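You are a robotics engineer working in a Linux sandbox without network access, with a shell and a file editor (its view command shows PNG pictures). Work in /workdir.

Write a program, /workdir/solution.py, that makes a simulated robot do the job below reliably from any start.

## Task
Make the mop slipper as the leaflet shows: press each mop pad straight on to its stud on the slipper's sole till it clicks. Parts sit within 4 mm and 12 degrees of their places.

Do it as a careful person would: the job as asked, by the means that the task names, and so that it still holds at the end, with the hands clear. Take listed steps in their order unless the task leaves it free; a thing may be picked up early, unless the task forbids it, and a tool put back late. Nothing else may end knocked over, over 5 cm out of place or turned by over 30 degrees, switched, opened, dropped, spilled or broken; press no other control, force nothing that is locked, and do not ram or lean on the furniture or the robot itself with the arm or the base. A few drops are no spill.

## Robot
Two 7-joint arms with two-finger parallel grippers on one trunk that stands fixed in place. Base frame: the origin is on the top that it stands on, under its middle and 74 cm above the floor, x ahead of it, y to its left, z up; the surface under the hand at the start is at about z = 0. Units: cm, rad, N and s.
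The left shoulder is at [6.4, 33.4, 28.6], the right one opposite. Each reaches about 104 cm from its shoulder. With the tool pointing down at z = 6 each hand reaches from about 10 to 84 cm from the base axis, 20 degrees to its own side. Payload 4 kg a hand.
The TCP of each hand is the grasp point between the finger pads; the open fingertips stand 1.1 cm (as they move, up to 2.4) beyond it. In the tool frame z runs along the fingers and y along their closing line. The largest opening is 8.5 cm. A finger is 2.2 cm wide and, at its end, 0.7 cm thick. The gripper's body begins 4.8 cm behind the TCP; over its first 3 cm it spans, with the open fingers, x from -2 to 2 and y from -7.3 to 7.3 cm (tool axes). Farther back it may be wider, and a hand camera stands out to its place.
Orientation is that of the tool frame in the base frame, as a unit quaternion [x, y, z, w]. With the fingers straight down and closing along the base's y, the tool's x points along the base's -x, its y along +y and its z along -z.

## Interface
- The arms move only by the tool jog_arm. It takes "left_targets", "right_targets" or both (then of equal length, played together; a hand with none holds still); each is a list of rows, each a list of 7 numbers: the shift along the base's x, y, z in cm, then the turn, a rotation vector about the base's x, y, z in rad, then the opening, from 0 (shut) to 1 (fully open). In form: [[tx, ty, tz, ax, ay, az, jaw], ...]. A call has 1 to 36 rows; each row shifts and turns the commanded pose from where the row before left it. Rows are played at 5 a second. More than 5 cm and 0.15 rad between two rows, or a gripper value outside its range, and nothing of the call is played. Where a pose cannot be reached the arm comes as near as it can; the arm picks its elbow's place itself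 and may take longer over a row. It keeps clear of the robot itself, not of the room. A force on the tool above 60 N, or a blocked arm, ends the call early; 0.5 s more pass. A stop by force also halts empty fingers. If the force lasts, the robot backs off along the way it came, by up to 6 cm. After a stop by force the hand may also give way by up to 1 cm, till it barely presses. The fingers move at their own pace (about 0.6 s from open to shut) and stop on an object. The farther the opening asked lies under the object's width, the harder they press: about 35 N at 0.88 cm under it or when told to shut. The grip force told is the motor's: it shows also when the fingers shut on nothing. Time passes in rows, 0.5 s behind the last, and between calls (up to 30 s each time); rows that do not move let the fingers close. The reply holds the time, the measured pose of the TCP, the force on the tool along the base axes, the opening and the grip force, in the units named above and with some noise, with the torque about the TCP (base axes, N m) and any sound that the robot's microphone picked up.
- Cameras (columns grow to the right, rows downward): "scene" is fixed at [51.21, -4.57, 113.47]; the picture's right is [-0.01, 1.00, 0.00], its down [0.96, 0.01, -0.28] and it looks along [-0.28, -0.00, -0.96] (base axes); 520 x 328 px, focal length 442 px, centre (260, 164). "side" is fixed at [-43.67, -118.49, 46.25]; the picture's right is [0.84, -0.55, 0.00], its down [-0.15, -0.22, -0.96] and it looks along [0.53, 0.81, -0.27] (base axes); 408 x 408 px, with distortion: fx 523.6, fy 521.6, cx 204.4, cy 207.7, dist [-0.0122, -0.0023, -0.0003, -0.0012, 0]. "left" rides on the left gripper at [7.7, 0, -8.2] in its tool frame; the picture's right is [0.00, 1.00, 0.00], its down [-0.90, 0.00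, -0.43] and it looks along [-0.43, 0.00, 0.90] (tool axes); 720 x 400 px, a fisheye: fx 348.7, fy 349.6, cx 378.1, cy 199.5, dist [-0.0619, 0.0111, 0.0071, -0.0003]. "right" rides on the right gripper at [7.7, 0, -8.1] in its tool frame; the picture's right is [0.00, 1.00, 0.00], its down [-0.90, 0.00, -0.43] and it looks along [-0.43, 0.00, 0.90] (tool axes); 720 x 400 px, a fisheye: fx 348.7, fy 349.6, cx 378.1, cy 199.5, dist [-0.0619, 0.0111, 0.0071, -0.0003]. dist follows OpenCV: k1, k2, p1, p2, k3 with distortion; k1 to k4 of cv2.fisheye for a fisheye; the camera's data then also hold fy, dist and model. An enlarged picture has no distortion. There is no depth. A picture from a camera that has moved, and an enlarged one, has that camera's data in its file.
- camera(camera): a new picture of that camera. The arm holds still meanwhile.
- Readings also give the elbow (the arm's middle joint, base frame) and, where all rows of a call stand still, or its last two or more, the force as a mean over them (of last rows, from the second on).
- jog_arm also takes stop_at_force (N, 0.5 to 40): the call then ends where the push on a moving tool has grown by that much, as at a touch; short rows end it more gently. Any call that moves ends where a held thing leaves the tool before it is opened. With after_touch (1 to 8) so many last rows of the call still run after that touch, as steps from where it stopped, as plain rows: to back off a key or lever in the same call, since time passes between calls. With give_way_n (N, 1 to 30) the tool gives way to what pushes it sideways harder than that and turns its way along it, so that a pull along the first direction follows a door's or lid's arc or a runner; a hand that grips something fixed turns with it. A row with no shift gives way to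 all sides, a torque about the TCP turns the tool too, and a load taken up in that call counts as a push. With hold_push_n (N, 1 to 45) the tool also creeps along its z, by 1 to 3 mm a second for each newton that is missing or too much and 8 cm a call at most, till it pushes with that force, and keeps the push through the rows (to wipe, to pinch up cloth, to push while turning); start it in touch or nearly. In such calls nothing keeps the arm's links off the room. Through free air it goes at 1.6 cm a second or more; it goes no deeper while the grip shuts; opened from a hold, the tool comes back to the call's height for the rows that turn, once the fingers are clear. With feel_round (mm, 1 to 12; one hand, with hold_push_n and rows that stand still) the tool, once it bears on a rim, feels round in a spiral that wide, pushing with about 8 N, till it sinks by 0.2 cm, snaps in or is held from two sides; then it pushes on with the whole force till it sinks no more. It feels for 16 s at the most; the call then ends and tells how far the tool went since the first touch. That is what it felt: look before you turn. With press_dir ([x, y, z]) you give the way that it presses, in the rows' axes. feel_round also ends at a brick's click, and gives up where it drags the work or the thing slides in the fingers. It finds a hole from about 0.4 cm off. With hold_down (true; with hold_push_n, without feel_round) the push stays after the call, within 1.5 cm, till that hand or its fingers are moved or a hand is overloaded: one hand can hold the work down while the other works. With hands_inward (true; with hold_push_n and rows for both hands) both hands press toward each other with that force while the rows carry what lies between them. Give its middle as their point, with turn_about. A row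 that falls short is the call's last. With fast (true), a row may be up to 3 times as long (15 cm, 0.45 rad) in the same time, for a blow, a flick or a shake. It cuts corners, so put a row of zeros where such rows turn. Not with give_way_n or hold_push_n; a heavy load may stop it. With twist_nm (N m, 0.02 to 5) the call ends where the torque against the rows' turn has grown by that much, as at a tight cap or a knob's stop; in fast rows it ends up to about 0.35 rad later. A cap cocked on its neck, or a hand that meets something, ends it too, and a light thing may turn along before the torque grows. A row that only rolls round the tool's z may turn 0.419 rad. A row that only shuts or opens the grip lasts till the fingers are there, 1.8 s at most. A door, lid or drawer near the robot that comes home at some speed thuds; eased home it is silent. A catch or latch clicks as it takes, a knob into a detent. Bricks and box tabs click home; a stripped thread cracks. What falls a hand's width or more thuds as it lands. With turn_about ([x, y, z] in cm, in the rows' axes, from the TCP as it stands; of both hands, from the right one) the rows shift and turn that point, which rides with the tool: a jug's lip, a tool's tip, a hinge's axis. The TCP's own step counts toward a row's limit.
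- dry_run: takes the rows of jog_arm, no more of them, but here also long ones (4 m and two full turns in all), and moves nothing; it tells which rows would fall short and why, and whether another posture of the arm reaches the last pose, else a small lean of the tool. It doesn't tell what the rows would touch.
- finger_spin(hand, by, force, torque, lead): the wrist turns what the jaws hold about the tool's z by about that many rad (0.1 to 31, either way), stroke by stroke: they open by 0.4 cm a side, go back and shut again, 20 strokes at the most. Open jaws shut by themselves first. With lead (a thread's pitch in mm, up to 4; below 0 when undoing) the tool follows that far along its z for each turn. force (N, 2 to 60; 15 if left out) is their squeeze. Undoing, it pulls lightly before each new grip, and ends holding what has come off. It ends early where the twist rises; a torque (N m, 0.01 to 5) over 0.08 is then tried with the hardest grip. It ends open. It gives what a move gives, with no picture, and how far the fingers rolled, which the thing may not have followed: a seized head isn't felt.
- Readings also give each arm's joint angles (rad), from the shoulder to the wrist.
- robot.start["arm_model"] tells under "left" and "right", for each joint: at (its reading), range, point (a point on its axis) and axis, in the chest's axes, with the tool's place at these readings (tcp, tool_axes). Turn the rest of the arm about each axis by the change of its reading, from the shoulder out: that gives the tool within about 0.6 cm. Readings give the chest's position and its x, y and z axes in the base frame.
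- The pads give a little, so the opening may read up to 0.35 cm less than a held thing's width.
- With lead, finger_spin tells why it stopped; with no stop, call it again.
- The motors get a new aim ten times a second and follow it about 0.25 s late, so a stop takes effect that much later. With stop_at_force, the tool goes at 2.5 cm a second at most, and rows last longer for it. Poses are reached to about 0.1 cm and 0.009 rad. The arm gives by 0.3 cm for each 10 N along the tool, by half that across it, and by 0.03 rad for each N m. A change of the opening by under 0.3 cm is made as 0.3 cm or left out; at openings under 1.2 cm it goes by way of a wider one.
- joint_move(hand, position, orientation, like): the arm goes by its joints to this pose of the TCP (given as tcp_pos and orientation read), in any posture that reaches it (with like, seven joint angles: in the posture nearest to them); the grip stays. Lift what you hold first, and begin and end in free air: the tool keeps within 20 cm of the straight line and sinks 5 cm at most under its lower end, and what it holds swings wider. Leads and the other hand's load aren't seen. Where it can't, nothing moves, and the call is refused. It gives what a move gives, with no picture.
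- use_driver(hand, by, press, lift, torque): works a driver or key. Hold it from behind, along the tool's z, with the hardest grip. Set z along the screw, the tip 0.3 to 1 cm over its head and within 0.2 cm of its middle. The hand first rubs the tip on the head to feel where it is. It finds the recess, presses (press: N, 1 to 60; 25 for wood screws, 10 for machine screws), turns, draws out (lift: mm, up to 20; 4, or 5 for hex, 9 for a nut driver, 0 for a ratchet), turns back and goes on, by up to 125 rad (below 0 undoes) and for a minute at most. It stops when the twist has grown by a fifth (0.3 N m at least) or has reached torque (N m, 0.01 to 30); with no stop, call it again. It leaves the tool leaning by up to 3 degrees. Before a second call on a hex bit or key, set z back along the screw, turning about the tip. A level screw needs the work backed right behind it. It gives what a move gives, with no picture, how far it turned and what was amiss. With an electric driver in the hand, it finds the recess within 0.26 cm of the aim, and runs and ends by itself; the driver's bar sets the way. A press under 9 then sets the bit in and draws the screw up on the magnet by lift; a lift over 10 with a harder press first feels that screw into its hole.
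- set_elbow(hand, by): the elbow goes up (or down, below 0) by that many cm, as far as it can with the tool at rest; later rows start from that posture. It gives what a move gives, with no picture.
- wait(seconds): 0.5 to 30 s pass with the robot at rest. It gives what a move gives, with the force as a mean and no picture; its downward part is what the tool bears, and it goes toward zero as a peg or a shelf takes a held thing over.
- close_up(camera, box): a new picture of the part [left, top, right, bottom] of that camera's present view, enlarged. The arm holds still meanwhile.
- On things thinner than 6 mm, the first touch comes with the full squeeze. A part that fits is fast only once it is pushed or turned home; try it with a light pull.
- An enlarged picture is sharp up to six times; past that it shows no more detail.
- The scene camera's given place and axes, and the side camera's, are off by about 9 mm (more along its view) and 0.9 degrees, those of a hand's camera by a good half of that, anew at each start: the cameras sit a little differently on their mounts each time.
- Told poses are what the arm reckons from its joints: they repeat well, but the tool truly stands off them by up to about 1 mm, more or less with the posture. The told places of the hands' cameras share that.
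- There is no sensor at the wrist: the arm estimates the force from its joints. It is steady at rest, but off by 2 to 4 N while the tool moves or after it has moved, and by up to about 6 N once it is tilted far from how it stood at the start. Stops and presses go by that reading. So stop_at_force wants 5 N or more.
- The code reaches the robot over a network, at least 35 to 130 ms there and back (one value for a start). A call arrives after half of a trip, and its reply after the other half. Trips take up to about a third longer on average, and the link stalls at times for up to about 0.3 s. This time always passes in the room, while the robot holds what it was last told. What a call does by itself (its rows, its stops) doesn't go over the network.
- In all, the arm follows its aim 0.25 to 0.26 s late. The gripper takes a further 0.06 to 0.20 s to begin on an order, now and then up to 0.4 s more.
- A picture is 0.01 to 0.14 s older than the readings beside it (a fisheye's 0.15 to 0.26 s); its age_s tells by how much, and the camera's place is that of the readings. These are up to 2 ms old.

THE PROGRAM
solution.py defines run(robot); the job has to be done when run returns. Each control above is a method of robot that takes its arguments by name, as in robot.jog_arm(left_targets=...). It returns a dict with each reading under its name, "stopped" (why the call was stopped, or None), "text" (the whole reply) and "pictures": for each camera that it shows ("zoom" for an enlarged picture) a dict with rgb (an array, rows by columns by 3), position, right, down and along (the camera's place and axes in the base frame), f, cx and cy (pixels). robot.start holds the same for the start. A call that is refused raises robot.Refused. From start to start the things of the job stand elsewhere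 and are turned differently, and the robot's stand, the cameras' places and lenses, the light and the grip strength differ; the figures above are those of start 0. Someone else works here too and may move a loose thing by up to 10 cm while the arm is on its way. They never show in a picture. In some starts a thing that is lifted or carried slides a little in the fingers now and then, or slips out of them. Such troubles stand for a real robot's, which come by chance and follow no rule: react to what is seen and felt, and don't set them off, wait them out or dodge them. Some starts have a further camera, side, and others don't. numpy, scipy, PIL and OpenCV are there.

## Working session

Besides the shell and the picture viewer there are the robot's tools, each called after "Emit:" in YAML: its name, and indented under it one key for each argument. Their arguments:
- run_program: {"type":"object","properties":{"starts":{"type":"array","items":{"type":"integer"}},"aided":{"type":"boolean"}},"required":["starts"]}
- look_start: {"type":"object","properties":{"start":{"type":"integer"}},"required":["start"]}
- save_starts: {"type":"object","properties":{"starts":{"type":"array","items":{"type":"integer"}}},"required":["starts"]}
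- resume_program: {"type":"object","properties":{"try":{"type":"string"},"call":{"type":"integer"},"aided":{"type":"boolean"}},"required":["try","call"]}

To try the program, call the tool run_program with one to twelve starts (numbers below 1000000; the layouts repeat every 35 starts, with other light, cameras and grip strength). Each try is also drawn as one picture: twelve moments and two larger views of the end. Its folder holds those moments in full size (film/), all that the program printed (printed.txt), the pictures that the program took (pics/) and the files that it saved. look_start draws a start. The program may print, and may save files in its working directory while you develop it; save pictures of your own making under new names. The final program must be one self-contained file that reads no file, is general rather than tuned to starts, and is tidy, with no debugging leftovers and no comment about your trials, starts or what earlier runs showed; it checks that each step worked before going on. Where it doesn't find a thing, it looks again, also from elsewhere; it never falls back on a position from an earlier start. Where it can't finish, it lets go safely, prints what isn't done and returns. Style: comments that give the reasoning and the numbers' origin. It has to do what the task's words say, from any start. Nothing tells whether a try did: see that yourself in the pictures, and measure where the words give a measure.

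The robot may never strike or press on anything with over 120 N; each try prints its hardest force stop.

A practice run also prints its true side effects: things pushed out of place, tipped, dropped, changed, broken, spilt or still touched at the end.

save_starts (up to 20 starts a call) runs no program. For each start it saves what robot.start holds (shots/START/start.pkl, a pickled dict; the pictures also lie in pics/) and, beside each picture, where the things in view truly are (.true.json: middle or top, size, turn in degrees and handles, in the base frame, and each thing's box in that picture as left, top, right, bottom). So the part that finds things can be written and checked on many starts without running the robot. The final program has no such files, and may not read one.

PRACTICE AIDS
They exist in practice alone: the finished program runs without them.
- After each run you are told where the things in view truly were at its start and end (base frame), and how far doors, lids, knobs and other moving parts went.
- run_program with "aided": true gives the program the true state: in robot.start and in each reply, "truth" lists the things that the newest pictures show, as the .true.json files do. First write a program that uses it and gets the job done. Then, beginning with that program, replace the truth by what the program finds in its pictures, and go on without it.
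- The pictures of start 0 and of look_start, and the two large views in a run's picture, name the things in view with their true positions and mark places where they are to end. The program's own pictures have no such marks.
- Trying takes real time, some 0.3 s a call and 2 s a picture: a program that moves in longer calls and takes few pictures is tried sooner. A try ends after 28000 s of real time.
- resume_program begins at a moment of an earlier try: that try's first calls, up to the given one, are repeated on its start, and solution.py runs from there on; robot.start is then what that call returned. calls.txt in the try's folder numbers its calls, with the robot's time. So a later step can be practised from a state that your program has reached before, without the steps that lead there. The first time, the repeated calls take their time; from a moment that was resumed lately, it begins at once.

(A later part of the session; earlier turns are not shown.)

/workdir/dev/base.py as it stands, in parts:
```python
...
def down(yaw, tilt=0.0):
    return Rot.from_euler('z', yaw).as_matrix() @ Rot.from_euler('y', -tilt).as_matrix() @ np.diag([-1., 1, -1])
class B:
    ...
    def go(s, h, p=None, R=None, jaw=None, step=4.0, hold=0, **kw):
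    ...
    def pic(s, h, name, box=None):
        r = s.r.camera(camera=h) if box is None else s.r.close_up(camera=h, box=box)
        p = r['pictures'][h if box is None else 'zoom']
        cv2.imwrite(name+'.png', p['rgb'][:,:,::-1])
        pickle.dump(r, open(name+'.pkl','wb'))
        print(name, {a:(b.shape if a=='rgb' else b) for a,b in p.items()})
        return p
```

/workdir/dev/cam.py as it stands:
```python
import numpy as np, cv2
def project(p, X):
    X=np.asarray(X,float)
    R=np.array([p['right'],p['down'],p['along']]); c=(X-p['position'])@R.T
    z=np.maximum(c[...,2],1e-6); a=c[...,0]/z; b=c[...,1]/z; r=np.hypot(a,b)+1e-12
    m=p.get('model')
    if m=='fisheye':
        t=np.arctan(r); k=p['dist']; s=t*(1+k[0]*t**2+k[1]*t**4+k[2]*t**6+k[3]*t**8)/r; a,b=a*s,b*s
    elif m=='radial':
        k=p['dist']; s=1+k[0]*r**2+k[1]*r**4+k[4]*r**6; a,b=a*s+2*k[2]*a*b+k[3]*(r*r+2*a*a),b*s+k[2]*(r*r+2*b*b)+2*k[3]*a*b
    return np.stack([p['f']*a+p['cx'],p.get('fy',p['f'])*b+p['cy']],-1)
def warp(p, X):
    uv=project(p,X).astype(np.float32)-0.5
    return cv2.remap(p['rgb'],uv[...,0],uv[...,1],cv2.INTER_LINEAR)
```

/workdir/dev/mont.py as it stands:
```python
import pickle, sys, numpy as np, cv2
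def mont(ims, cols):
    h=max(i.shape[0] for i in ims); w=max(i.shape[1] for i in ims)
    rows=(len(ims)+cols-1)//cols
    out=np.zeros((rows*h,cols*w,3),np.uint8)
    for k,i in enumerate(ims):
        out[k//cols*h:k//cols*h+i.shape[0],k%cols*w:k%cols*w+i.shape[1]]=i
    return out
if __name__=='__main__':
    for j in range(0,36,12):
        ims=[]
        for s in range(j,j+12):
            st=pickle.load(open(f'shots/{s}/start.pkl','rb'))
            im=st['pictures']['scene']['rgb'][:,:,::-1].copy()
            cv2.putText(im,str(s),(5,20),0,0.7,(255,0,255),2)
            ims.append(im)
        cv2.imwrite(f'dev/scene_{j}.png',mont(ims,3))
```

Emit:
run_program:
  starts: [0]
  aided: true

```text
start 0: the program ran to its end; ended at 167 s after 71 calls; force stops 0; side effects: ms slipper is still touched; picture: runs/005_start0/film.png
truly, at the start (base frame, cm): teal heel mop pad middle [26.6, 36.1, 1.3], turned 38.0 degrees; red long mop pad middle [8.7, -4.1, 1.3], turned -14.0 degrees; teal square mop pad middle [18.3, -25.4, 1.3], turned -56.0 degrees; red square mop pad middle [19.7, 3.9, 1.3], turned -145.0 degrees; red square mop pad middle [19.6, -37.5, 1.3], turned -67.0 degrees; teal square mop pad middle [36.2, 37.2, 1.3], turned 48.0 degrees; teal square mop pad middle [41.6, -44.0, 1.3], turned 133.0 degrees; red square mop pad middle [18.6, -53.7, 1.3], turned -158.0 degrees; red toe mop pad middle [42.2, -18.0, 1.3], turned 178.0 degrees; leaflet middle [59.8, -10.9, 13.3], turned -96.0 degrees; studded slipper middle [29.9, -6.5, 4.9], turned -96.0 degrees; grey denim patch middle [37.0, -72.4, 1.9], turned -116.0 degrees; dark denim patch middle [26.1, -71.0, 1.9], turned -74.0 degrees
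truly, at the end (base frame, cm): teal heel mop pad middle [26.6, 36.1, 1.3], turned 38.0 degrees; red long mop pad middle [8.7, -4.1, 1.3], turned -14.0 degrees; teal square mop pad middle [18.3, -25.4, 1.3], turned -56.0 degrees; red square mop pad middle [19.7, 3.9, 1.3], turned -145.0 degrees; red square mop pad middle [19.6, -37.5, 1.3], turned -67.0 degrees; teal square mop pad middle [36.2, 37.2, 1.3], turned 48.0 degrees; teal square mop pad middle [41.6, -44.0, 1.3], turned 133.0 degrees; red square mop pad middle [18.6, -53.7, 1.3], turned -158.0 degrees; red toe mop pad middle [42.2, -18.0, 1.3], turned 178.0 degrees; studded slipper middle [29.4, -6.7, 4.9], turned -101.0 degrees; leaflet middle [61.3, -12.2, 13.3], turned -91.0 degrees
642, 1.717, 2.478]
refused [15, -58, 40] it found no way there; nothing moved
mast1 {'position': array([ 31.98, -30.6 ,  21.83]), 'right': array([-1.    , -0.0048, -0.0013]), 'down': array([-0.0014,  0.0236,  0.9997]), 'along': array([-0.0047,  0.9997, -0.0236]), 'f': 299.9, 'cx': 404.2, 'cy': 358.8, 'age_s': 0.216, 'rgb': (720, 720, 3)}
right 144.6 [35.01, -10.02, 29.95] F [1.1, 3.0, -4.5] M [-0.2, 1.0, 0.24] w 8.52 0.2 stop None [] []
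   q [0.066, 0.86, -0.752, 1.152, -0.072, 1.983, -0.824]
mast2 {'position': array([ 46.05, -10.07,  29.01]), 'right': array([-1.e-03, -1.e+00, -6.e-04]), 'down': array([-2.227e-01, -4.000e-04,  9.749e-01]), 'along': array([-0.9749,  0.0011, -0.2227]), 'f': 299.9, 'cx': 404.2, 'cy': 358.8, 'age_s': 0.245, 'rgb': (720, 720, 3)}
right 147.5 [54.98, -48.06, 15.03] F [1.3, 3.0, -1.0] M [-0.18, 0.45, 0.31] w 8.52 0.0 stop None [] []
   q [-0.737, 1.028, -0.134, 1.089, -0.569, 1.628, -0.791]
leaf1 {'position': array([ 54.93, -59.09,  14.11]), 'right': array([-1.e+00, -1.e-04, -4.e-04]), 'down': array([-4.000e-04,  2.262e-01,  9.740e-01]), 'along': array([ 0.    ,  0.974 , -0.2262]), 'f': 299.9, 'cx': 404.2, 'cy': 358.8, 'age_s': 0.23, 'rgb': (720, 720, 3)}
right 153.2 [44.97, -44.95, 29.97] F [1.2, 0.5, -1.8] M [-0.08, 0.41, -0.18] w 8.52 0.0 stop None [] []
   q [0.534, 0.41, 1.211, 1.62, -0.391, 1.384, -2.416]
into leaflet
right 155.9 [60.0, -14.99, 18.06] F [-1.4, -1.4, 0.5] M [0.16, 0.06, -0.06] w 8.52 0.6 stop None [] []
   q [0.892, 1.068, 1.438, 1.255, -1.052, 1.609, -2.806]
right 158.8 [44.99, -45.03, 34.98] F [0.3, -0.1, -4.2] M [0.08, 0.37, 0.09] w 8.52 0.1 stop None [] []
   q [0.52, 0.368, 1.203, 1.484, -0.346, 1.525, -2.47]
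into mast
refused [0, 0, 20] it found no way there; nothing moved
right 165.3 [38.11, -16.55, 8.97] F [3.4, -6.5, 6.3] M [0.29, 0.28, 0.13] w 8.48 0.0 stop stopped (right hand): the arm was blocked (hand on something outside); the commanded pose is now the measured one [] ['stops so far: 1', 'stopped (right hand): the arm was blocked (hand on something outside); the commanded pose is now the measured one']
   q [0.653, 0.62, -0.33, 2.065, 0.892, 0.934, -0.262]
right 167.1 [32.89, -14.35, 9.35] F [0.9, 5.5, 12.3] M [0.13, 0.43, -0.2] w 8.24 0.1 stop stopped (right hand): the arm was blocked; the commanded pose is now the measured one [] ['stops so far: 2', 'stopped (right hand): the arm was blocked; the commanded pose is now the measured one']
   q [0.724, 0.534, -0.291, 2.11, 0.688, 0.845, -0.353]
```

```bash
cd /workdir; grep -v "^cal_\|^hand_\|^mast\|^leaf" runs/005_start0/printed.txt | cut -c1-200 | head -52; grep "^wide" runs/005_start0/printed.txt; python3 - <<'EOF'
import cv2, numpy as np, sys
sys.path.insert(0,'dev')
from mont import mont
d='runs/005_start0/'
ims=[cv2.imread(d+n+'.png') for n in ('hand_side','hand_back','hand_front','mast2','leaf1','wide')]
cv2.imwrite('dev/v.png',mont([i[::-1,::-1] for i in ims],3))
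import glob
ims=[cv2.resize(cv2.imread(f),(400,400),interpolation=cv2.INTER_AREA) for f in sorted(glob.glob(d+'cal_*.png'))]
cv2.imwrite('dev/v2.png',mont(ims,4))
EOF
```

```text
left 2.3 [29.9, -6.56, 25.18] F [1.2, 1.0, 3.0] M [-0.05, 0.14, 0.1] w 8.52 0.0 stop None [] []
   q [0.867, 0.426, -0.236, 1.51, 0.105, 1.22, 2.021]
left 5.3 [36.33, -6.48, 21.78] F [0.5, 0.8, 0.8] M [-0.07, 0.15, 0.17] w 8.52 0.1 stop None [] []
   q [0.604, 0.754, -0.293, 1.145, -0.099, 1.538, 2.311]
left 9.9 [29.92, -6.5, 25.14] F [0.1, 0.0, -0.1] M [0.1, 0.08, 0.08] w 8.52 0.1 stop None [] []
   q [1.15, 0.41, 0.187, 1.524, -0.079, 1.216, 1.492]
left 13.9 [29.82, -7.61, 29.03] F [-0.3, 1.4, 2.2] M [-0.04, 0.03, 0.0] w 8.52 0.0 stop None [] []
   q [1.436, 0.438, 0.621, 1.417, -0.253, 1.368, 0.834]
left 20.6 [29.94, -6.53, 25.15] F [-0.2, 1.1, 1.1] M [-0.16, 0.06, 0.13] w 8.52 0.1 stop None [] []
   q [0.372, 0.681, -1.166, 1.494, 0.63, 1.384, 2.365]
left 36.8 [30.12, -9.46, 28.88] F [-0.8, -0.7, 0.1] M [0.06, -0.09, 0.04] w 8.52 0.1 stop None [] []
   q [1.344, 0.607, 0.471, 1.136, -0.154, 1.623, -2.562]
left 50.3 [24.93, -6.49, 24.4] F [0.5, 1.9, 1.8] M [-0.18, 0.1, 0.02] w 8.52 0.1 stop None [] []
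   q [0.805, 0.401, -0.723, 1.728, 0.621, 1.154, 1.386]
left 53.5 [32.3, -6.56, 17.49] F [-0.3, 2.1, 1.0] M [-0.24, -0.12, 0.06] w 8.52 0.0 stop None [] []
   q [0.529, 0.637, -0.735, 1.595, 0.469, 1.091, 1.759]
left 60.4 [35.03, 29.98, 34.96] F [1.1, 1.3, 3.4] M [-0.14, 0.16, 0.05] w 8.52 0.1 stop None [] []
   q [1.834, -0.487, 1.164, 1.791, 0.443, 1.559, 2.423]
right 73.2 [29.91, -6.52, 25.22] F [-0.7, -1.4, -2.0] M [0.4, -0.04, -0.22] w 8.52 0.0 stop None [] []
   q [-0.131, 0.609, -1.499, 1.822, 0.628, 1.321, 1.611]
right 76.5 [36.3, -6.46, 21.82] F [0.8, 1.3, -3.7] M [-0.34, 0.54, 0.22] w 8.52 0.1 stop None [] []
   q [-0.037, 0.852, -1.168, 1.461, 0.415, 1.515, 2.014]
right 79.5 [29.94, -6.44, 25.19] F [0.9, -1.7, -3.6] M [0.52, 0.35, -0.13] w 8.52 0.1 stop None [] []
   q [-0.122, 0.599, -1.482, 1.82, 0.62, 1.316, 2.327]
right 92.6 [29.81, -7.65, 29.0] F [-0.4, -0.6, -1.9] M [-0.06, 0.14, 0.12] w 8.52 0.1 stop None [] []
   q [-1.363, -0.796, -1.253, 1.758, -0.745, 1.66, -1.489]
right 101.7 [29.91, -6.54, 25.25] F [-1.7, 1.6, -0.9] M [0.0, 0.0, 0.0] w 8.52 0.0 stop None [] []
   q [-0.106, 0.517, -1.375, 1.819, 0.532, 1.264, 0.92]
right 105.8 [30.13, -9.53, 28.84] F [0.9, -0.3, -2.6] M [0.03, 0.38, -0.02] w 8.52 0.1 stop None [] []
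   q [-0.183, 0.056, -0.824, 1.908, -0.143, 1.091, 1.059]
right 109.7 [24.89, -6.51, 24.39] F [-0.8, -1.5, -1.8] M [0.37, -0.19, 0.12] w 8.52 0.0 stop None [] []
   q [0.414, 0.084, -0.845, 2.075, 0.431, 0.956, 1.649]
right 112.8 [32.32, -6.52, 17.43] F [-1.4, 0.5, -0.8] M [-0.15, 0.0, -0.03] w 8.52 0.1 stop None [] []
   q [0.232, 0.422, -0.74, 1.927, 0.351, 0.925, 1.993]
wide {'position': array([24.72, -6.45, 25.52]), 'right': array([ 1.8e-03,  1.0e+00, -6.0e-04]), 'down': array([ 0.9024, -0.0014,  0.4307]), 'along': array([ 0.4307, -0.0013, -0.9024]), 'f': 167.9, 'cx
right 122.0 [32.03, -20.0, 24.99] F [-2.6, 3.4, -1.8] M [-0.26, 0.21, -0.14] w 8.52 0.0 stop None [] []
   q [-0.538, 0.401, -0.03, 2.297, -0.915, 1.34, -0.398]
left 125.1 [31.96, 15.05, 25.03] F [-0.2, 1.4, 1.9] M [0.01, -0.07, 0.14] w 8.52 0.0 stop None [] []
   q [0.949, 0.08, 0.377, 1.976, -0.031, 1.089, 2.581]
left 126.9 [31.96, 14.98, 25.03] F [-0.9, 1.1, 3.1] M [0.01, -0.13, 0.25] w 4.44 0.0 stop None [] []
left 130.5 [31.99, 15.0, 24.98] F [0.8, -0.4, 3.2] M [0.16, 0.14, 0.18] w 4.44 0.1 stop None [] []
left 137.3 [32.02, 14.99, 24.97] F [-0.3, 2.3, 0.8] M [-0.25, 0.11, 0.04] w 4.44 0.0 stop None [] []
left 140.6 [34.99, 40.0, 35.01] F [-0.7, -0.7, 1.0] M [0.13, -0.17, 0.09] w 4.44 0.0 stop None [] []
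   q [-1.34, 0.71, -2.0, 1.728, 0.642, 1.717, 2.478]
refused [15, -58, 40] it found no way there; nothing moved
right 144.6 [35.01, -10.02, 29.95] F [1.1, 3.0, -4.5] M [-0.2, 1.0, 0.24] w 8.52 0.2 stop None [] []
   q [0.066, 0.86, -0.752, 1.152, -0.072, 1.983, -0.824]
right 147.5 [54.98, -48.06, 15.03] F [1.3, 3.0, -1.0] M [-0.18, 0.45, 0.31] w 8.52 0.0 stop None [] []
   q [-0.737, 1.028, -0.134, 1.089, -0.569, 1.628, -0.791]
right 153.2 [44.97, -44.95, 29.97] F [1.2, 0.5, -1.8] M [-0.08, 0.41, -0.18] w 8.52 0.0 stop None [] []
   q [0.534, 0.41, 1.211, 1.62, -0.391, 1.384, -2.416]
into leaflet
wide {'position': array([24.72, -6.45, 25.52]), 'right': array([ 1.8e-03,  1.0e+00, -6.0e-04]), 'down': array([ 0.9024, -0.0014,  0.4307]), 'along': array([ 0.4307, -0.0013, -0.9024]), 'f': 167.9, 'cx': 359.9, 'cy': 359.9, 'age_s': 0.241, 'rgb': (720, 720, 3)}
```

View /workdir/dev/v.png

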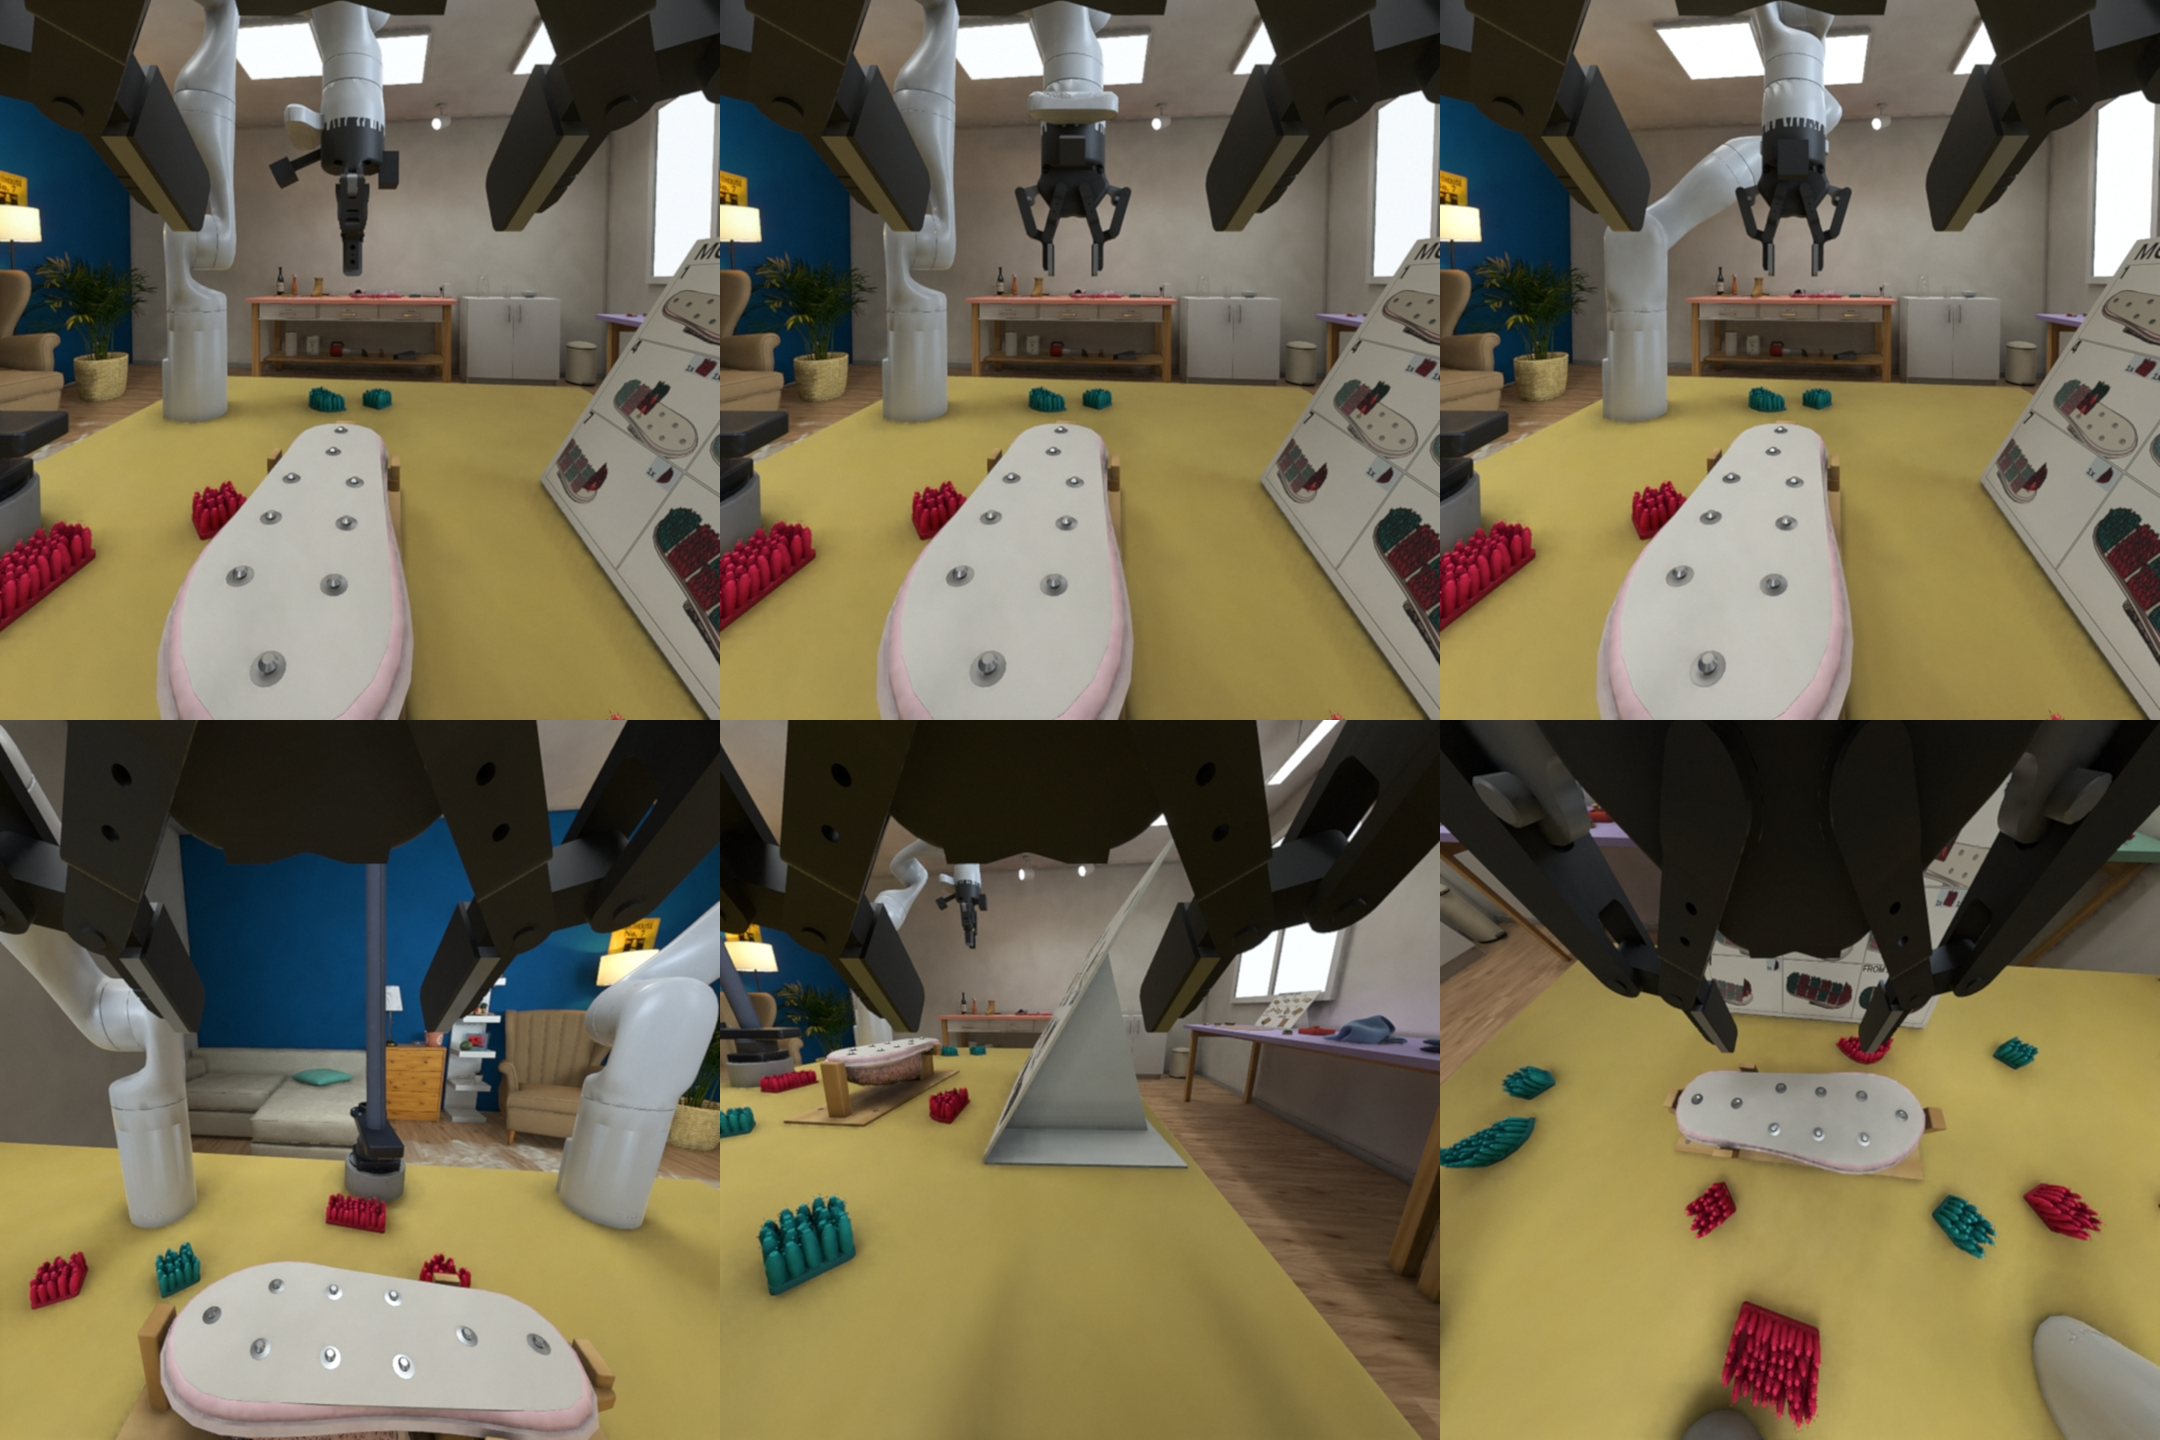

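View /workdir/dev/v2.png

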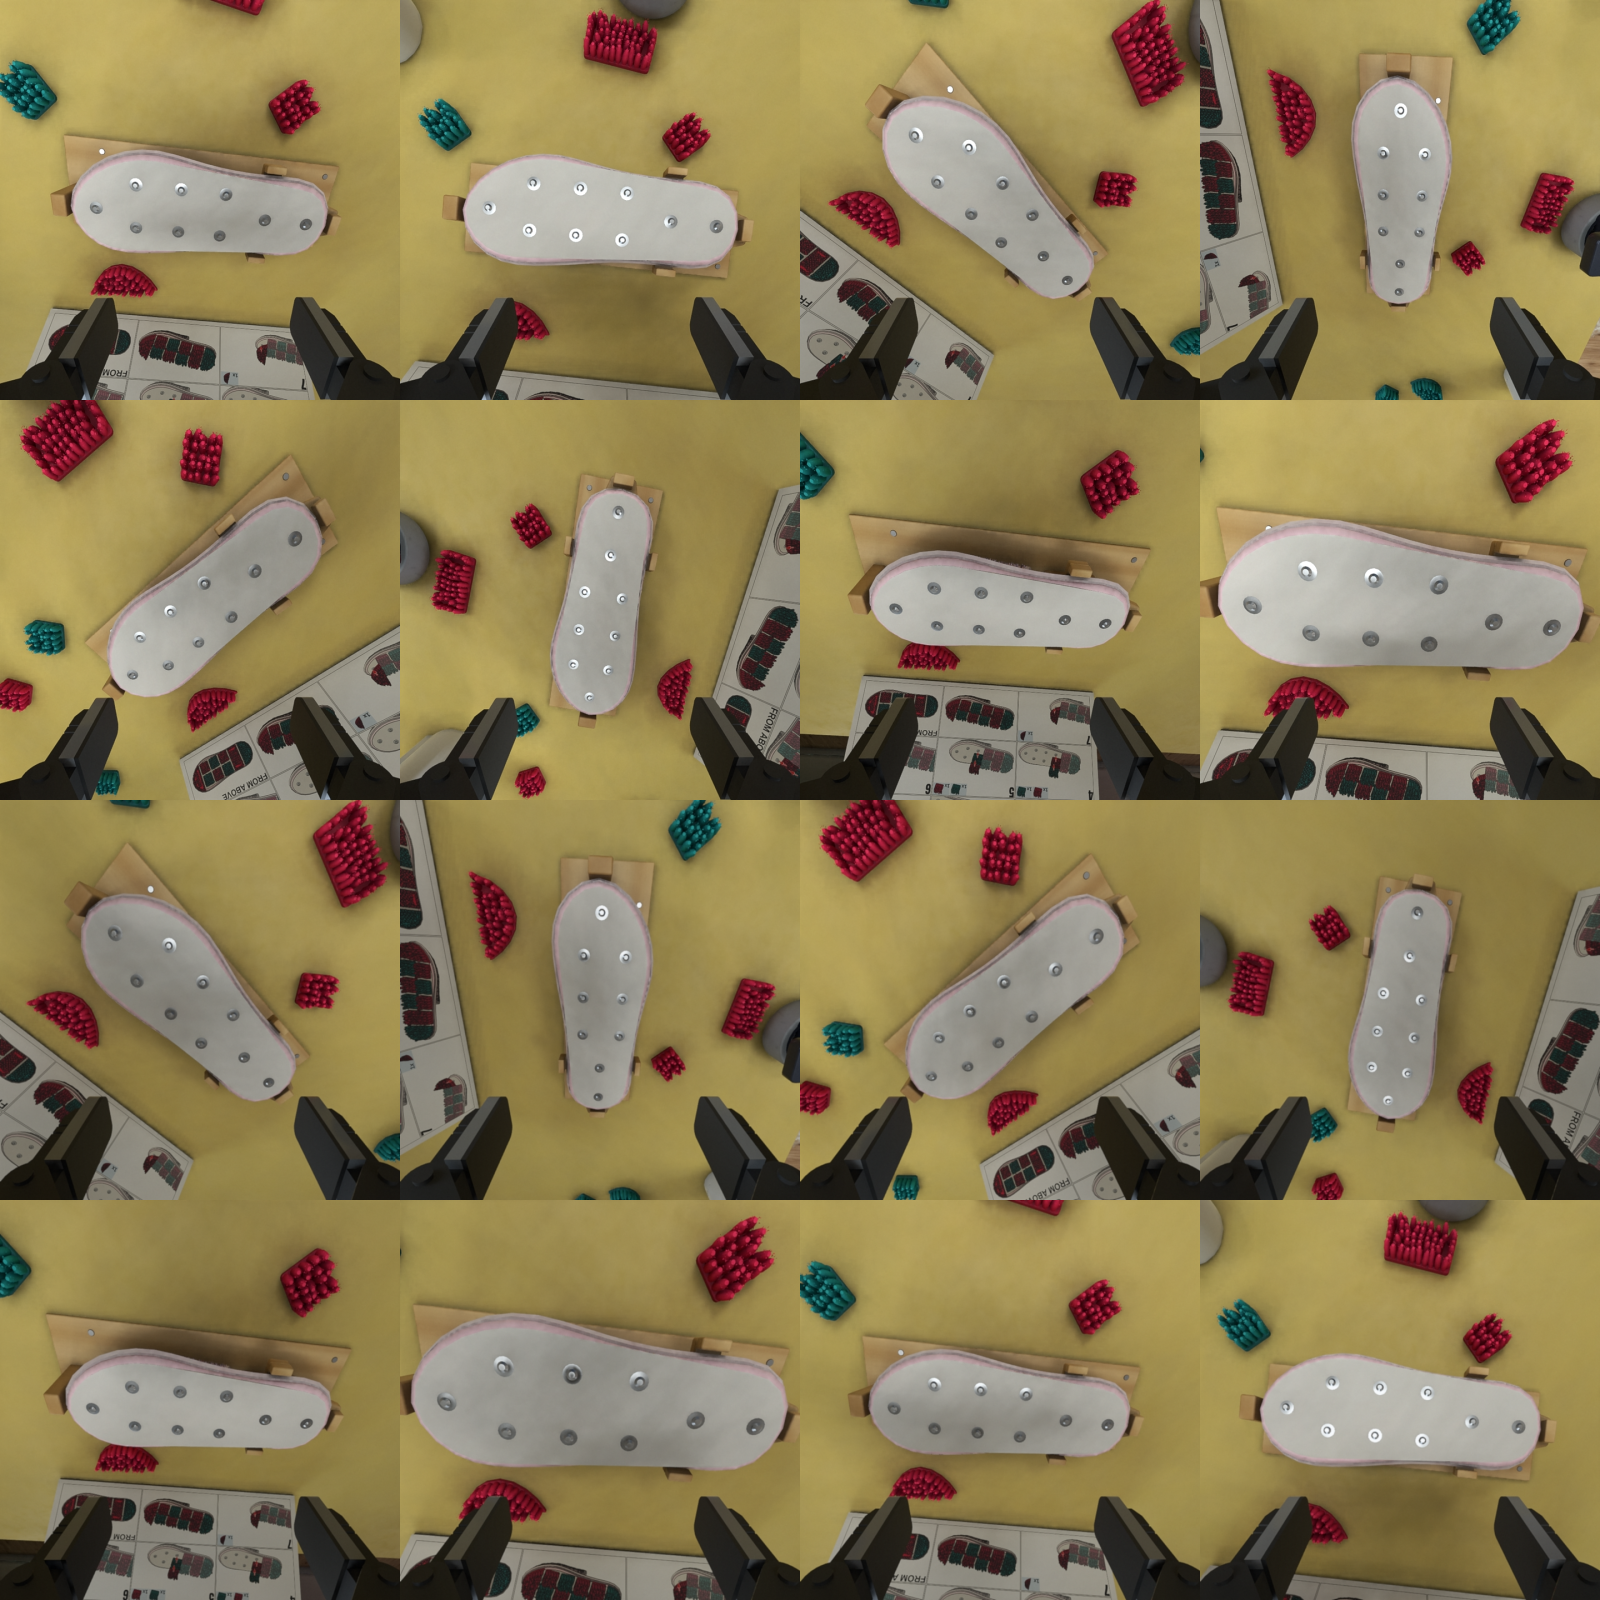

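```bash
cd /workdir/dev; cat > ba.py <<'EOF'
import pickle, glob, numpy as np, cv2
from scipy.spatial.transform import Rotation as Rot
from scipy.optimize import least_squares
from cam import *
from mont import mont
D='../runs/005_start0/'
V=[]
for f in sorted(glob.glob(D+'cal_*.pkl')):
    r=pickle.load(open(f,'rb')); h='left' if 'left' in f else 'right'
    V.append((h,r['pictures']['zoom'],r))
ST=np.array([[-11.3,0],[-6.8,0],[-2.3,-2.25],[-2.3,2.25],[2.3,-2.25],[2.3,2.25],[6.9,-2.25],[6.9,2.25],[11.2,0]])
a=np.radians(-96);R2=np.array([[np.cos(a),-np.sin(a)],[np.sin(a),np.cos(a)]])
P=np.c_[ST@R2.T+[29.9,-6.5],np.full(9,8.25)]
def corr(p,c):
    R=np.array([p['right'],p['down'],p['along']]).T
    q=dict(p); q['position']=p['position']+R@c[:3]; R=R@Rot.from_rotvec(c[3:]).as_matrix(); q['right'],q['down'],q['along']=R.T
    return q
def find(p,X,span,res=0.03,rad=0.66):
    n=int((span+1)/res); g=(np.arange(-n,n+1))*res
    gx,gy=np.meshgrid(g,g)
    im=warp(p,X+np.stack([gx,gy,0*gx],-1)).astype(np.float32).mean(2)
    im=cv2.GaussianBlur(im,(0,0),1.0)
    dx=cv2.Sobel(im,cv2.CV_32F,1,0);dy=cv2.Sobel(im,cv2.CV_32F,0,1);m=np.hypot(dx,dy)+8
    k=int(1/res);kx,ky=np.meshgrid(np.arange(-k,k+1)*res,np.arange(-k,k+1)*res);r=np.hypot(kx,ky)+1e-9
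    ring=np.exp(-((r-rad)/0.04)**2/2);ring/=ring.sum()
    w=1/m**1.5
    s=cv2.filter2D((dx*dx-dy*dy)*w,-1,(ring*(kx*kx-ky*ky)/r**2).astype(np.float32))+cv2.filter2D(2*dx*dy*w,-1,(ring*2*kx*ky/r**2).astype(np.float32))
    s=s[k:-k,k:-k];i,j=np.unravel_index(s.argmax(),s.shape)
    return X+[g[j+k],g[i+k],0],s.max(),im
C={'left':np.zeros(6),'right':np.zeros(6)}
for it,span in enumerate((1.5,0.5,0.3)):
    obs=[];ims=[]
    for vi,(h,p,r) in enumerate(V):
        q=corr(p,C[h])
        for k in range(9):
            X,s,im=find(q,P[k],span); obs.append((vi,k,project(q,X),s))
            if vi%3==0: ims.append(np.dstack([im]*3).astype(np.uint8))
    def res(x):
        c={'left':x[:6],'right':x[6:12]};PP=x[12:39].reshape(9,3);Q=[corr(p,c[h]) for h,p,r in V]
        return np.concatenate([project(Q[vi],PP[k]+(x[39:42] if V[vi][0]=='right' else 0))-uv for vi,k,uv,s in obs])
    o=least_squares(res,np.r_[C['left'],C['right'],P.ravel(),0,0,0],loss='soft_l1')
    C={'left':o.x[:6],'right':o.x[6:12]};P=o.x[12:39].reshape(9,3)
    e=o.fun.reshape(-1,9,2);print(it,'rms',np.sqrt((e**2).mean()),'score',np.percentile([o_[3] for o_ in obs],[0,5,50]))
print(np.round(C['left'],4),np.round(C['right'],4),o.x[39:42].round(3))
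print('per view mean',e.mean(1).round(1).tolist());print('per view sd',e.std(1).round(1).tolist())
d=P[8]-P[0];a=np.arctan2(d[1],d[0]);R2=np.array([[np.cos(a),-np.sin(a)],[np.sin(a),np.cos(a)]])
print(np.degrees(a),(P[8]+P[0])/2);print(np.c_[(P[:,:2]-(P[8]+P[0])[:2]/2)@R2,P[:,2]].round(3))
for rad in (0.58,0.62,0.64,0.66,0.68,0.7,0.74): print(rad,np.mean([find(corr(p,C[h]),P[k],0.1,rad=rad)[1] for h,p,r in V for k in range(9)]))
# sole plane mosaic
h,p,r=V[1];q=corr(p,C[h]);gx,gy=np.meshgrid(np.arange(-18,18,0.04),np.arange(8,-8,-0.04))
W=warp(q,np.dstack([np.dstack([gx,gy])@R2.T+(P[8]+P[0])[:2]/2,0*gx+P[:,2].mean()]))[:,:,::-1]
m=mont(ims,9);cv2.imwrite('v.png',mont([W,m],1))
pickle.dump((C,P),open('cal5.pkl','wb'))
# camera in tool, FK check
st=pickle.load(open('../shots/0/start.pkl','rb'))
for h,p,r in V[::3]:
    R=Rot.from_quat(r[h+'_orientation']).as_matrix();t=np.array(r[h+'_tcp_pos'])
    m=st['arm_model'][h];T=np.eye(4)
    for j in range(7):
        ax=np.array(m['axis'][j]);Rj=Rot.from_rotvec(ax/np.linalg.norm(ax)*(r[h+'_joint angles'][j]-m['at'][j])).as_matrix();M=np.eye(4);M[:3,:3]=Rj;M[:3,3]=m['point'][j]-Rj@m['point'][j];T=T@M
    fk=T[:3,:3]@m['tcp']+T[:3,3]+r['chest position']
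    print(h,(R.T@(p['position']-t)).round(2),(R.T@p['along']).round(4),(R.T@p['right']).round(4),'fk err',(fk-t).round(2),Rot.from_matrix(T[:3,:3]@np.array(m['tool_axes']).T@R.T).magnitude().round(4))
EOF
python3 ba.py
```

```text
0 rms 0.25002912461721755 score [3.4933424  4.41460466 5.93960023]
1 rms 0.2293582881517324 score [3.53495646 4.53441629 6.30679512]
2 rms 0.23828552740083134 score [3.52910972 4.5104501  6.30724955]
[-0.1831 -0.0979 -0.728  -0.0135  0.0033  0.0066] [-0.2318  0.4557 -0.1219  0.0115  0.0023  0.0038] [-0.093  0.008 -0.046]
per view mean [[0.0, -0.5], [0.1, 0.0], [-0.1, 0.1], [-0.0, 0.2], [-0.4, 0.1], [0.4, -0.0], [-0.1, -0.0], [0.1, 0.1], [-0.3, 0.2], [0.2, -0.0], [0.3, 0.1], [-0.2, 0.1], [0.2, -0.0], [0.1, 0.0], [-0.1, -0.3], [-0.2, -0.1]]
per view sd [[0.1, 0.2], [0.2, 0.0], [0.2, 0.2], [0.0, 0.2], [0.2, 0.2], [0.0, 0.1], [0.2, 0.1], [0.1, 0.1], [0.2, 0.1], [0.1, 0.1], [0.1, 0.1], [0.2, 0.1], [0.1, 0.1], [0.1, 0.3], [0.1, 0.1], [0.2, 0.1]]
-95.01490703824614 [30.09497165 -6.32659006  8.30302362]
[[-11.016   0.      8.304]
 [ -6.552  -0.106   8.31 ]
 [ -2.101  -2.458   8.298]
 [ -2.      2.047   8.305]
 [  2.402  -2.557   8.284]
 [  2.506   1.95    8.299]
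 [  6.899  -2.656   8.312]
 [  7.009   1.85    8.276]
 [ 11.016  -0.      8.302]]
0.58 5.1451454
0.62 6.420145
0.64 6.749357
0.66 6.5943537
0.68 5.9909577
0.7 5.070859
0.74 3.5047057Traceback (most recent call last):
  File "/workdir/dev/ba.py", line 57, in <module>
    R=Rot.from_quat(r[h+'_orientation']).as_matrix();t=np.array(r[h+'_tcp_pos'])
                    ~^^^^^^^^^^^^^^^^^^
KeyError: 'left_orientation'
```

View /workdir/dev/v.png

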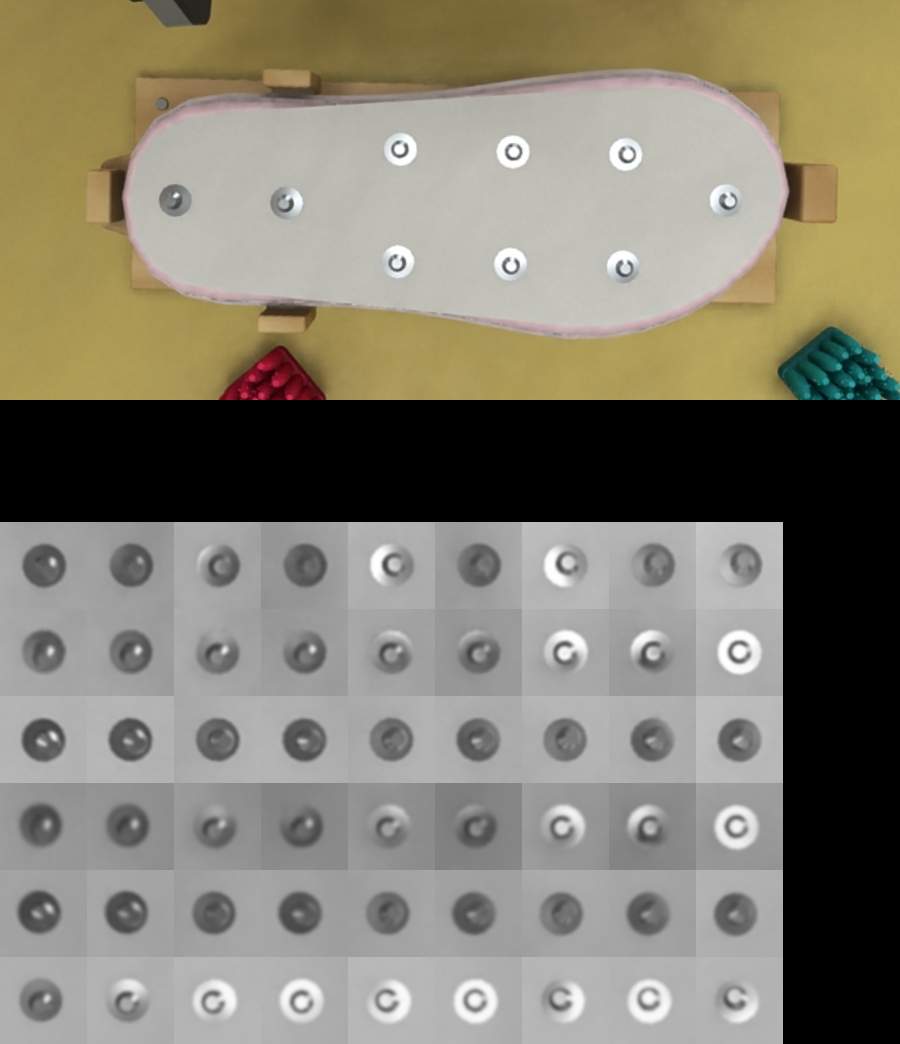

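```bash
cd /workdir; cat > dev/e4.py <<'EOF'
def run(robot):
    b=B(robot)
    a=np.radians(-96.28); R2=np.array([[np.cos(a),-np.sin(a)],[np.sin(a),np.cos(a)]])
    O=np.array([30.095,-6.327])+R2@[0.2,-0.25]+[-0.093,0.008]
    b.go('left',[40,25,35]); b.go('left',[36,12,10],down(-np.pi/2,1.2))
    h='right'
    def pick(xy,yaw,name,w=6.0):
        b.go(h,[*xy,22],down(np.radians(yaw)),jaw=w/8.5)
        b.go(h,[*xy,9],hold=2); b.pic(h,name+'_pre',[238,60,518,340])
        b.go(h,[*xy,3.6],step=2,hold=2); b.pic(h,name+'_open',[238,120,518,400])
        b.go(h,jaw=0,hold=6); b.pic(h,name+'_held',[238,120,518,400])
        b.go(h,[*xy,22]);b.pic(h,name+'_up',[238,120,518,400])
    def under(name,yaw):
        b.go(h,[36,-3,26],down(np.radians(yaw)),hold=3)
        b.pic('left',name+'_under',[278,60,478,260])
    pick([42.2,-18],88-180,'toe')
    b.go(h,[36,-20,26])
    b.go('left',[36,16,28],down(-np.pi/2,1.2))
    b.go(h,[36,-10,45],down(0),hold=3)
    b.go('left',[36,8,30],down(-np.pi/2,2.3),hold=3)
    b.pic('left','toe_under0')
    b.pic('left','toe_under',[278,20,478,220])
    b.go(h,[42.2,-30,22],down(np.radians(-92)))
    b.go(h,[42.2,-30,4.5]);b.go(h,[42.2,-30,3.3],step=0.2,stop_at_force=6);b.go(h,jaw=0.7,hold=3);b.go(h,[42.2,-30,22])
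    pick([41.6,-44],43,'sq')
    b.go(h,[36,-10,45],down(0),hold=3)
    b.pic('left','sq_under',[278,20,478,220])
    b.go('left',[36,25,35],down(0))
    T=O+R2@[-2.25,2.25]
    b.go(h,[*T,14],down(np.radians(-6.28)),hold=2)
    for d in (1.2,0.8,0.6,0.5,0.4,0.3,0.2,0.1,0,-0.1,-0.2,-0.3,-0.4,-0.5,-0.6):
        print('offset',d)
        b.go(h,[T[0],T[1]+d,12.7],hold=1)
        b.go(h,[T[0],T[1]+d,11.6],step=0.1,stop_at_force=5)
        b.go(h,[T[0],T[1]+d,12.7])
    T=O+R2@[2.25,2.25]
    b.go(h,[*T,12.7],hold=2)
    b.pic(h,'above',[238,120,518,400])
    for z in np.arange(12.3,10.4,-0.15):
        r=b.go(h,[*T,z],hold=1)
        if 'click' in r['text']: break
    b.go(h,b.p[h]*[1,1,0]+[0,0,r[h+'_tcp_pos'][2]],hold=2)
    b.go(h,jaw=3.8/8.5,hold=3)
    b.go(h,b.p[h]+[0,0,8],hold=2)
    b.pic(h,'after',[238,60,518,340])
    print([t for t in b.last['truth'] if 'teal sq' in t['name'] or 'slip' in t['name']],T)
EOF
cat dev/base.py dev/e4.py > solution.py
```

```text
(no output)
```

Emit:
run_program:
  starts: [0]
  aided: true

```text
start 0: the program ran to its end; ended at 139 s after 99 calls; force stops 0; side effects: none; picture: runs/006_start0/film.png
truly, at the start (base frame, cm): teal heel mop pad middle [26.6, 36.1, 1.3], turned 38.0 degrees; red long mop pad middle [8.7, -4.1, 1.3], turned -14.0 degrees; teal square mop pad middle [18.3, -25.4, 1.3], turned -56.0 degrees; red square mop pad middle [19.7, 3.9, 1.3], turned -145.0 degrees; red square mop pad middle [19.6, -37.5, 1.3], turned -67.0 degrees; teal square mop pad middle [36.2, 37.2, 1.3], turned 48.0 degrees; teal square mop pad middle [41.6, -44.0, 1.3], turned 133.0 degrees; red square mop pad middle [18.6, -53.7, 1.3], turned -158.0 degrees; red toe mop pad middle [42.2, -18.0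, 1.3], turned 178.0 degrees; leaflet middle [59.8, -10.9, 13.3], turned -96.0 degrees; studded slipper middle [29.9, -6.5, 4.9], turned -96.0 degrees; grey denim patch middle [37.0, -72.4, 1.9], turned -116.0 degrees; dark denim patch middle [26.1, -71.0, 1.9], turned -74.0 degrees
truly, at the end (base frame, cm): teal heel mop pad middle [26.6, 36.1, 1.3], turned 38.0 degrees; red long mop pad middle [8.7, -4.1, 1.3], turned -14.0 degrees; teal square mop pad middle [18.3, -25.4, 1.3], turned -56.0 degrees; red square mop pad middle [19.7, 3.9, 1.3], turned -145.0 degrees; red square mop pad middle [19.6, -37.5, 1.3], turned -67.0 degrees; teal square mop pad middle [36.2, 37.2, 1.3], turned 48.0 degrees; teal square mop pad middle [31.8, -9.1, 9.5], turned 83.0 degrees; red square mop pad middle [18.6, -53.7, 1.3], turned -158.0 degrees; red toe mop pad middle [42.2, -18.0, 1.3], turned 178.0 degrees; studded slipper middle [29.9, -6.7, 4.9], turned -96.0 degrees; leaflet middle [59.8, -10.9, 13.3], turned -96.0 degrees
1, 0.21, 0.22] w 3.16 34.7 stop None [] ['hardest press of base, trunk or arm so far: 41 N', 'stops so far: 1']
right 129.7 [31.74, -9.08, 11.71] F [-1.9, -1.1, 8.7] M [-0.27, 0.55, 0.24] w 3.16 34.9 stop None [] ['hardest press of base, trunk or arm so far: 41 N', 'stops so far: 1']
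right 130.7 [31.75, -9.08, 11.71] F [-2.6, -1.7, 12.9] M [-0.2, 0.04, 0.23] w 3.16 34.4 stop None [] ['hardest press of base, trunk or arm so far: 41 N', 'stops so far: 1']
right 131.7 [31.75, -9.08, 11.71] F [-3.1, -2.0, 15.1] M [-0.31, 0.03, 0.14] w 3.16 34.4 stop None [] ['hardest press of base, trunk or arm so far: 41 N', 'stops so far: 1']
right 132.7 [31.76, -9.08, 11.7] F [0.7, -3.1, 17.4] M [-0.11, 0.92, 0.07] w 3.16 33.9 stop None [] ['hardest press of base, trunk or arm so far: 41 N', 'stops so far: 1']
right 133.7 [31.77, -9.08, 11.69] F [-1.6, -3.7, 20.9] M [-0.1, 0.77, 0.07] w 3.16 34.5 stop None [] ['hardest press of base, trunk or arm so far: 41 N', 'stops so far: 1']
right 134.7 [31.78, -9.08, 11.69] F [-2.4, -5.6, 25.6] M [0.18, 0.61, -0.12] w 3.16 34.9 stop None [] ['hardest press of base, trunk or arm so far: 41 N', 'stops so far: 1']
right 135.9 [31.73, -9.07, 11.7] F [2.1, -4.1, -3.1] M [0.41, 0.19, -0.03] w 3.16 34.8 stop None [] ['hardest press of base, trunk or arm so far: 41 N', 'stops so far: 1']
right 137.5 [31.65, -9.0, 11.7] F [0.0, -0.1, -3.2] M [0.22, 0.18, 0.07] w 3.84 0.1 stop None [] ['hardest press of base, trunk or arm so far: 41 N', 'stops so far: 1']
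right 138.9 [31.72, -9.03, 19.72] F [0.8, -0.8, -2.9] M [0.18, 0.38, -0.08] w 3.84 0.1 stop None [] ['hardest press of base, trunk or arm so far: 41 N', 'stops so far: 1']
after {'position': array([24.21, -8.1 , 27.78]), 'right': array([ 0.1138,  0.9935, -0.0046]), 'down': array([ 0.8973, -0.1008,  0.4299]), 'along': array([ 0.4266, -0.0529, -0.9028]), 'f': 778.9, 'cx': 360.0, 'cy': 358.3, 'age_s': 0.242, 'rgb': (720, 720, 3)}
[{'name': 'teal square mop pad', 'centre': [18.3, -25.4, 1.3], 'size': [4.0, 4.0, 2.6], 'yaw': -56.0, 'tilt': 0, 'foot_top_z': [0.0, 2.6]}, {'name': 'teal square mop pad', 'centre': [36.2, 37.2, 1.3], 'size': [4.0, 4.0, 2.6], 'yaw': 48.0, 'tilt': 0, 'foot_top_z': [0.0, 2.6]}, {'name': 'teal square mop pad', 'centre': [31.8, -9.1, 9.5], 'size': [4.0, 4.0, 2.6], 'yaw': 83.0, 'tilt': 0, 'foot_top_z': [8.2, 10.8]}, {'name': 'studded slipper', 'centre': [29.9, -6.7, 4.9], 'size': [27.8, 11.3, 7.4], 'yaw': -96.0, 'tilt': 0, 'foot_top_z': [1.2, 8.6]}] [31.7219994  -8.97307273]
```

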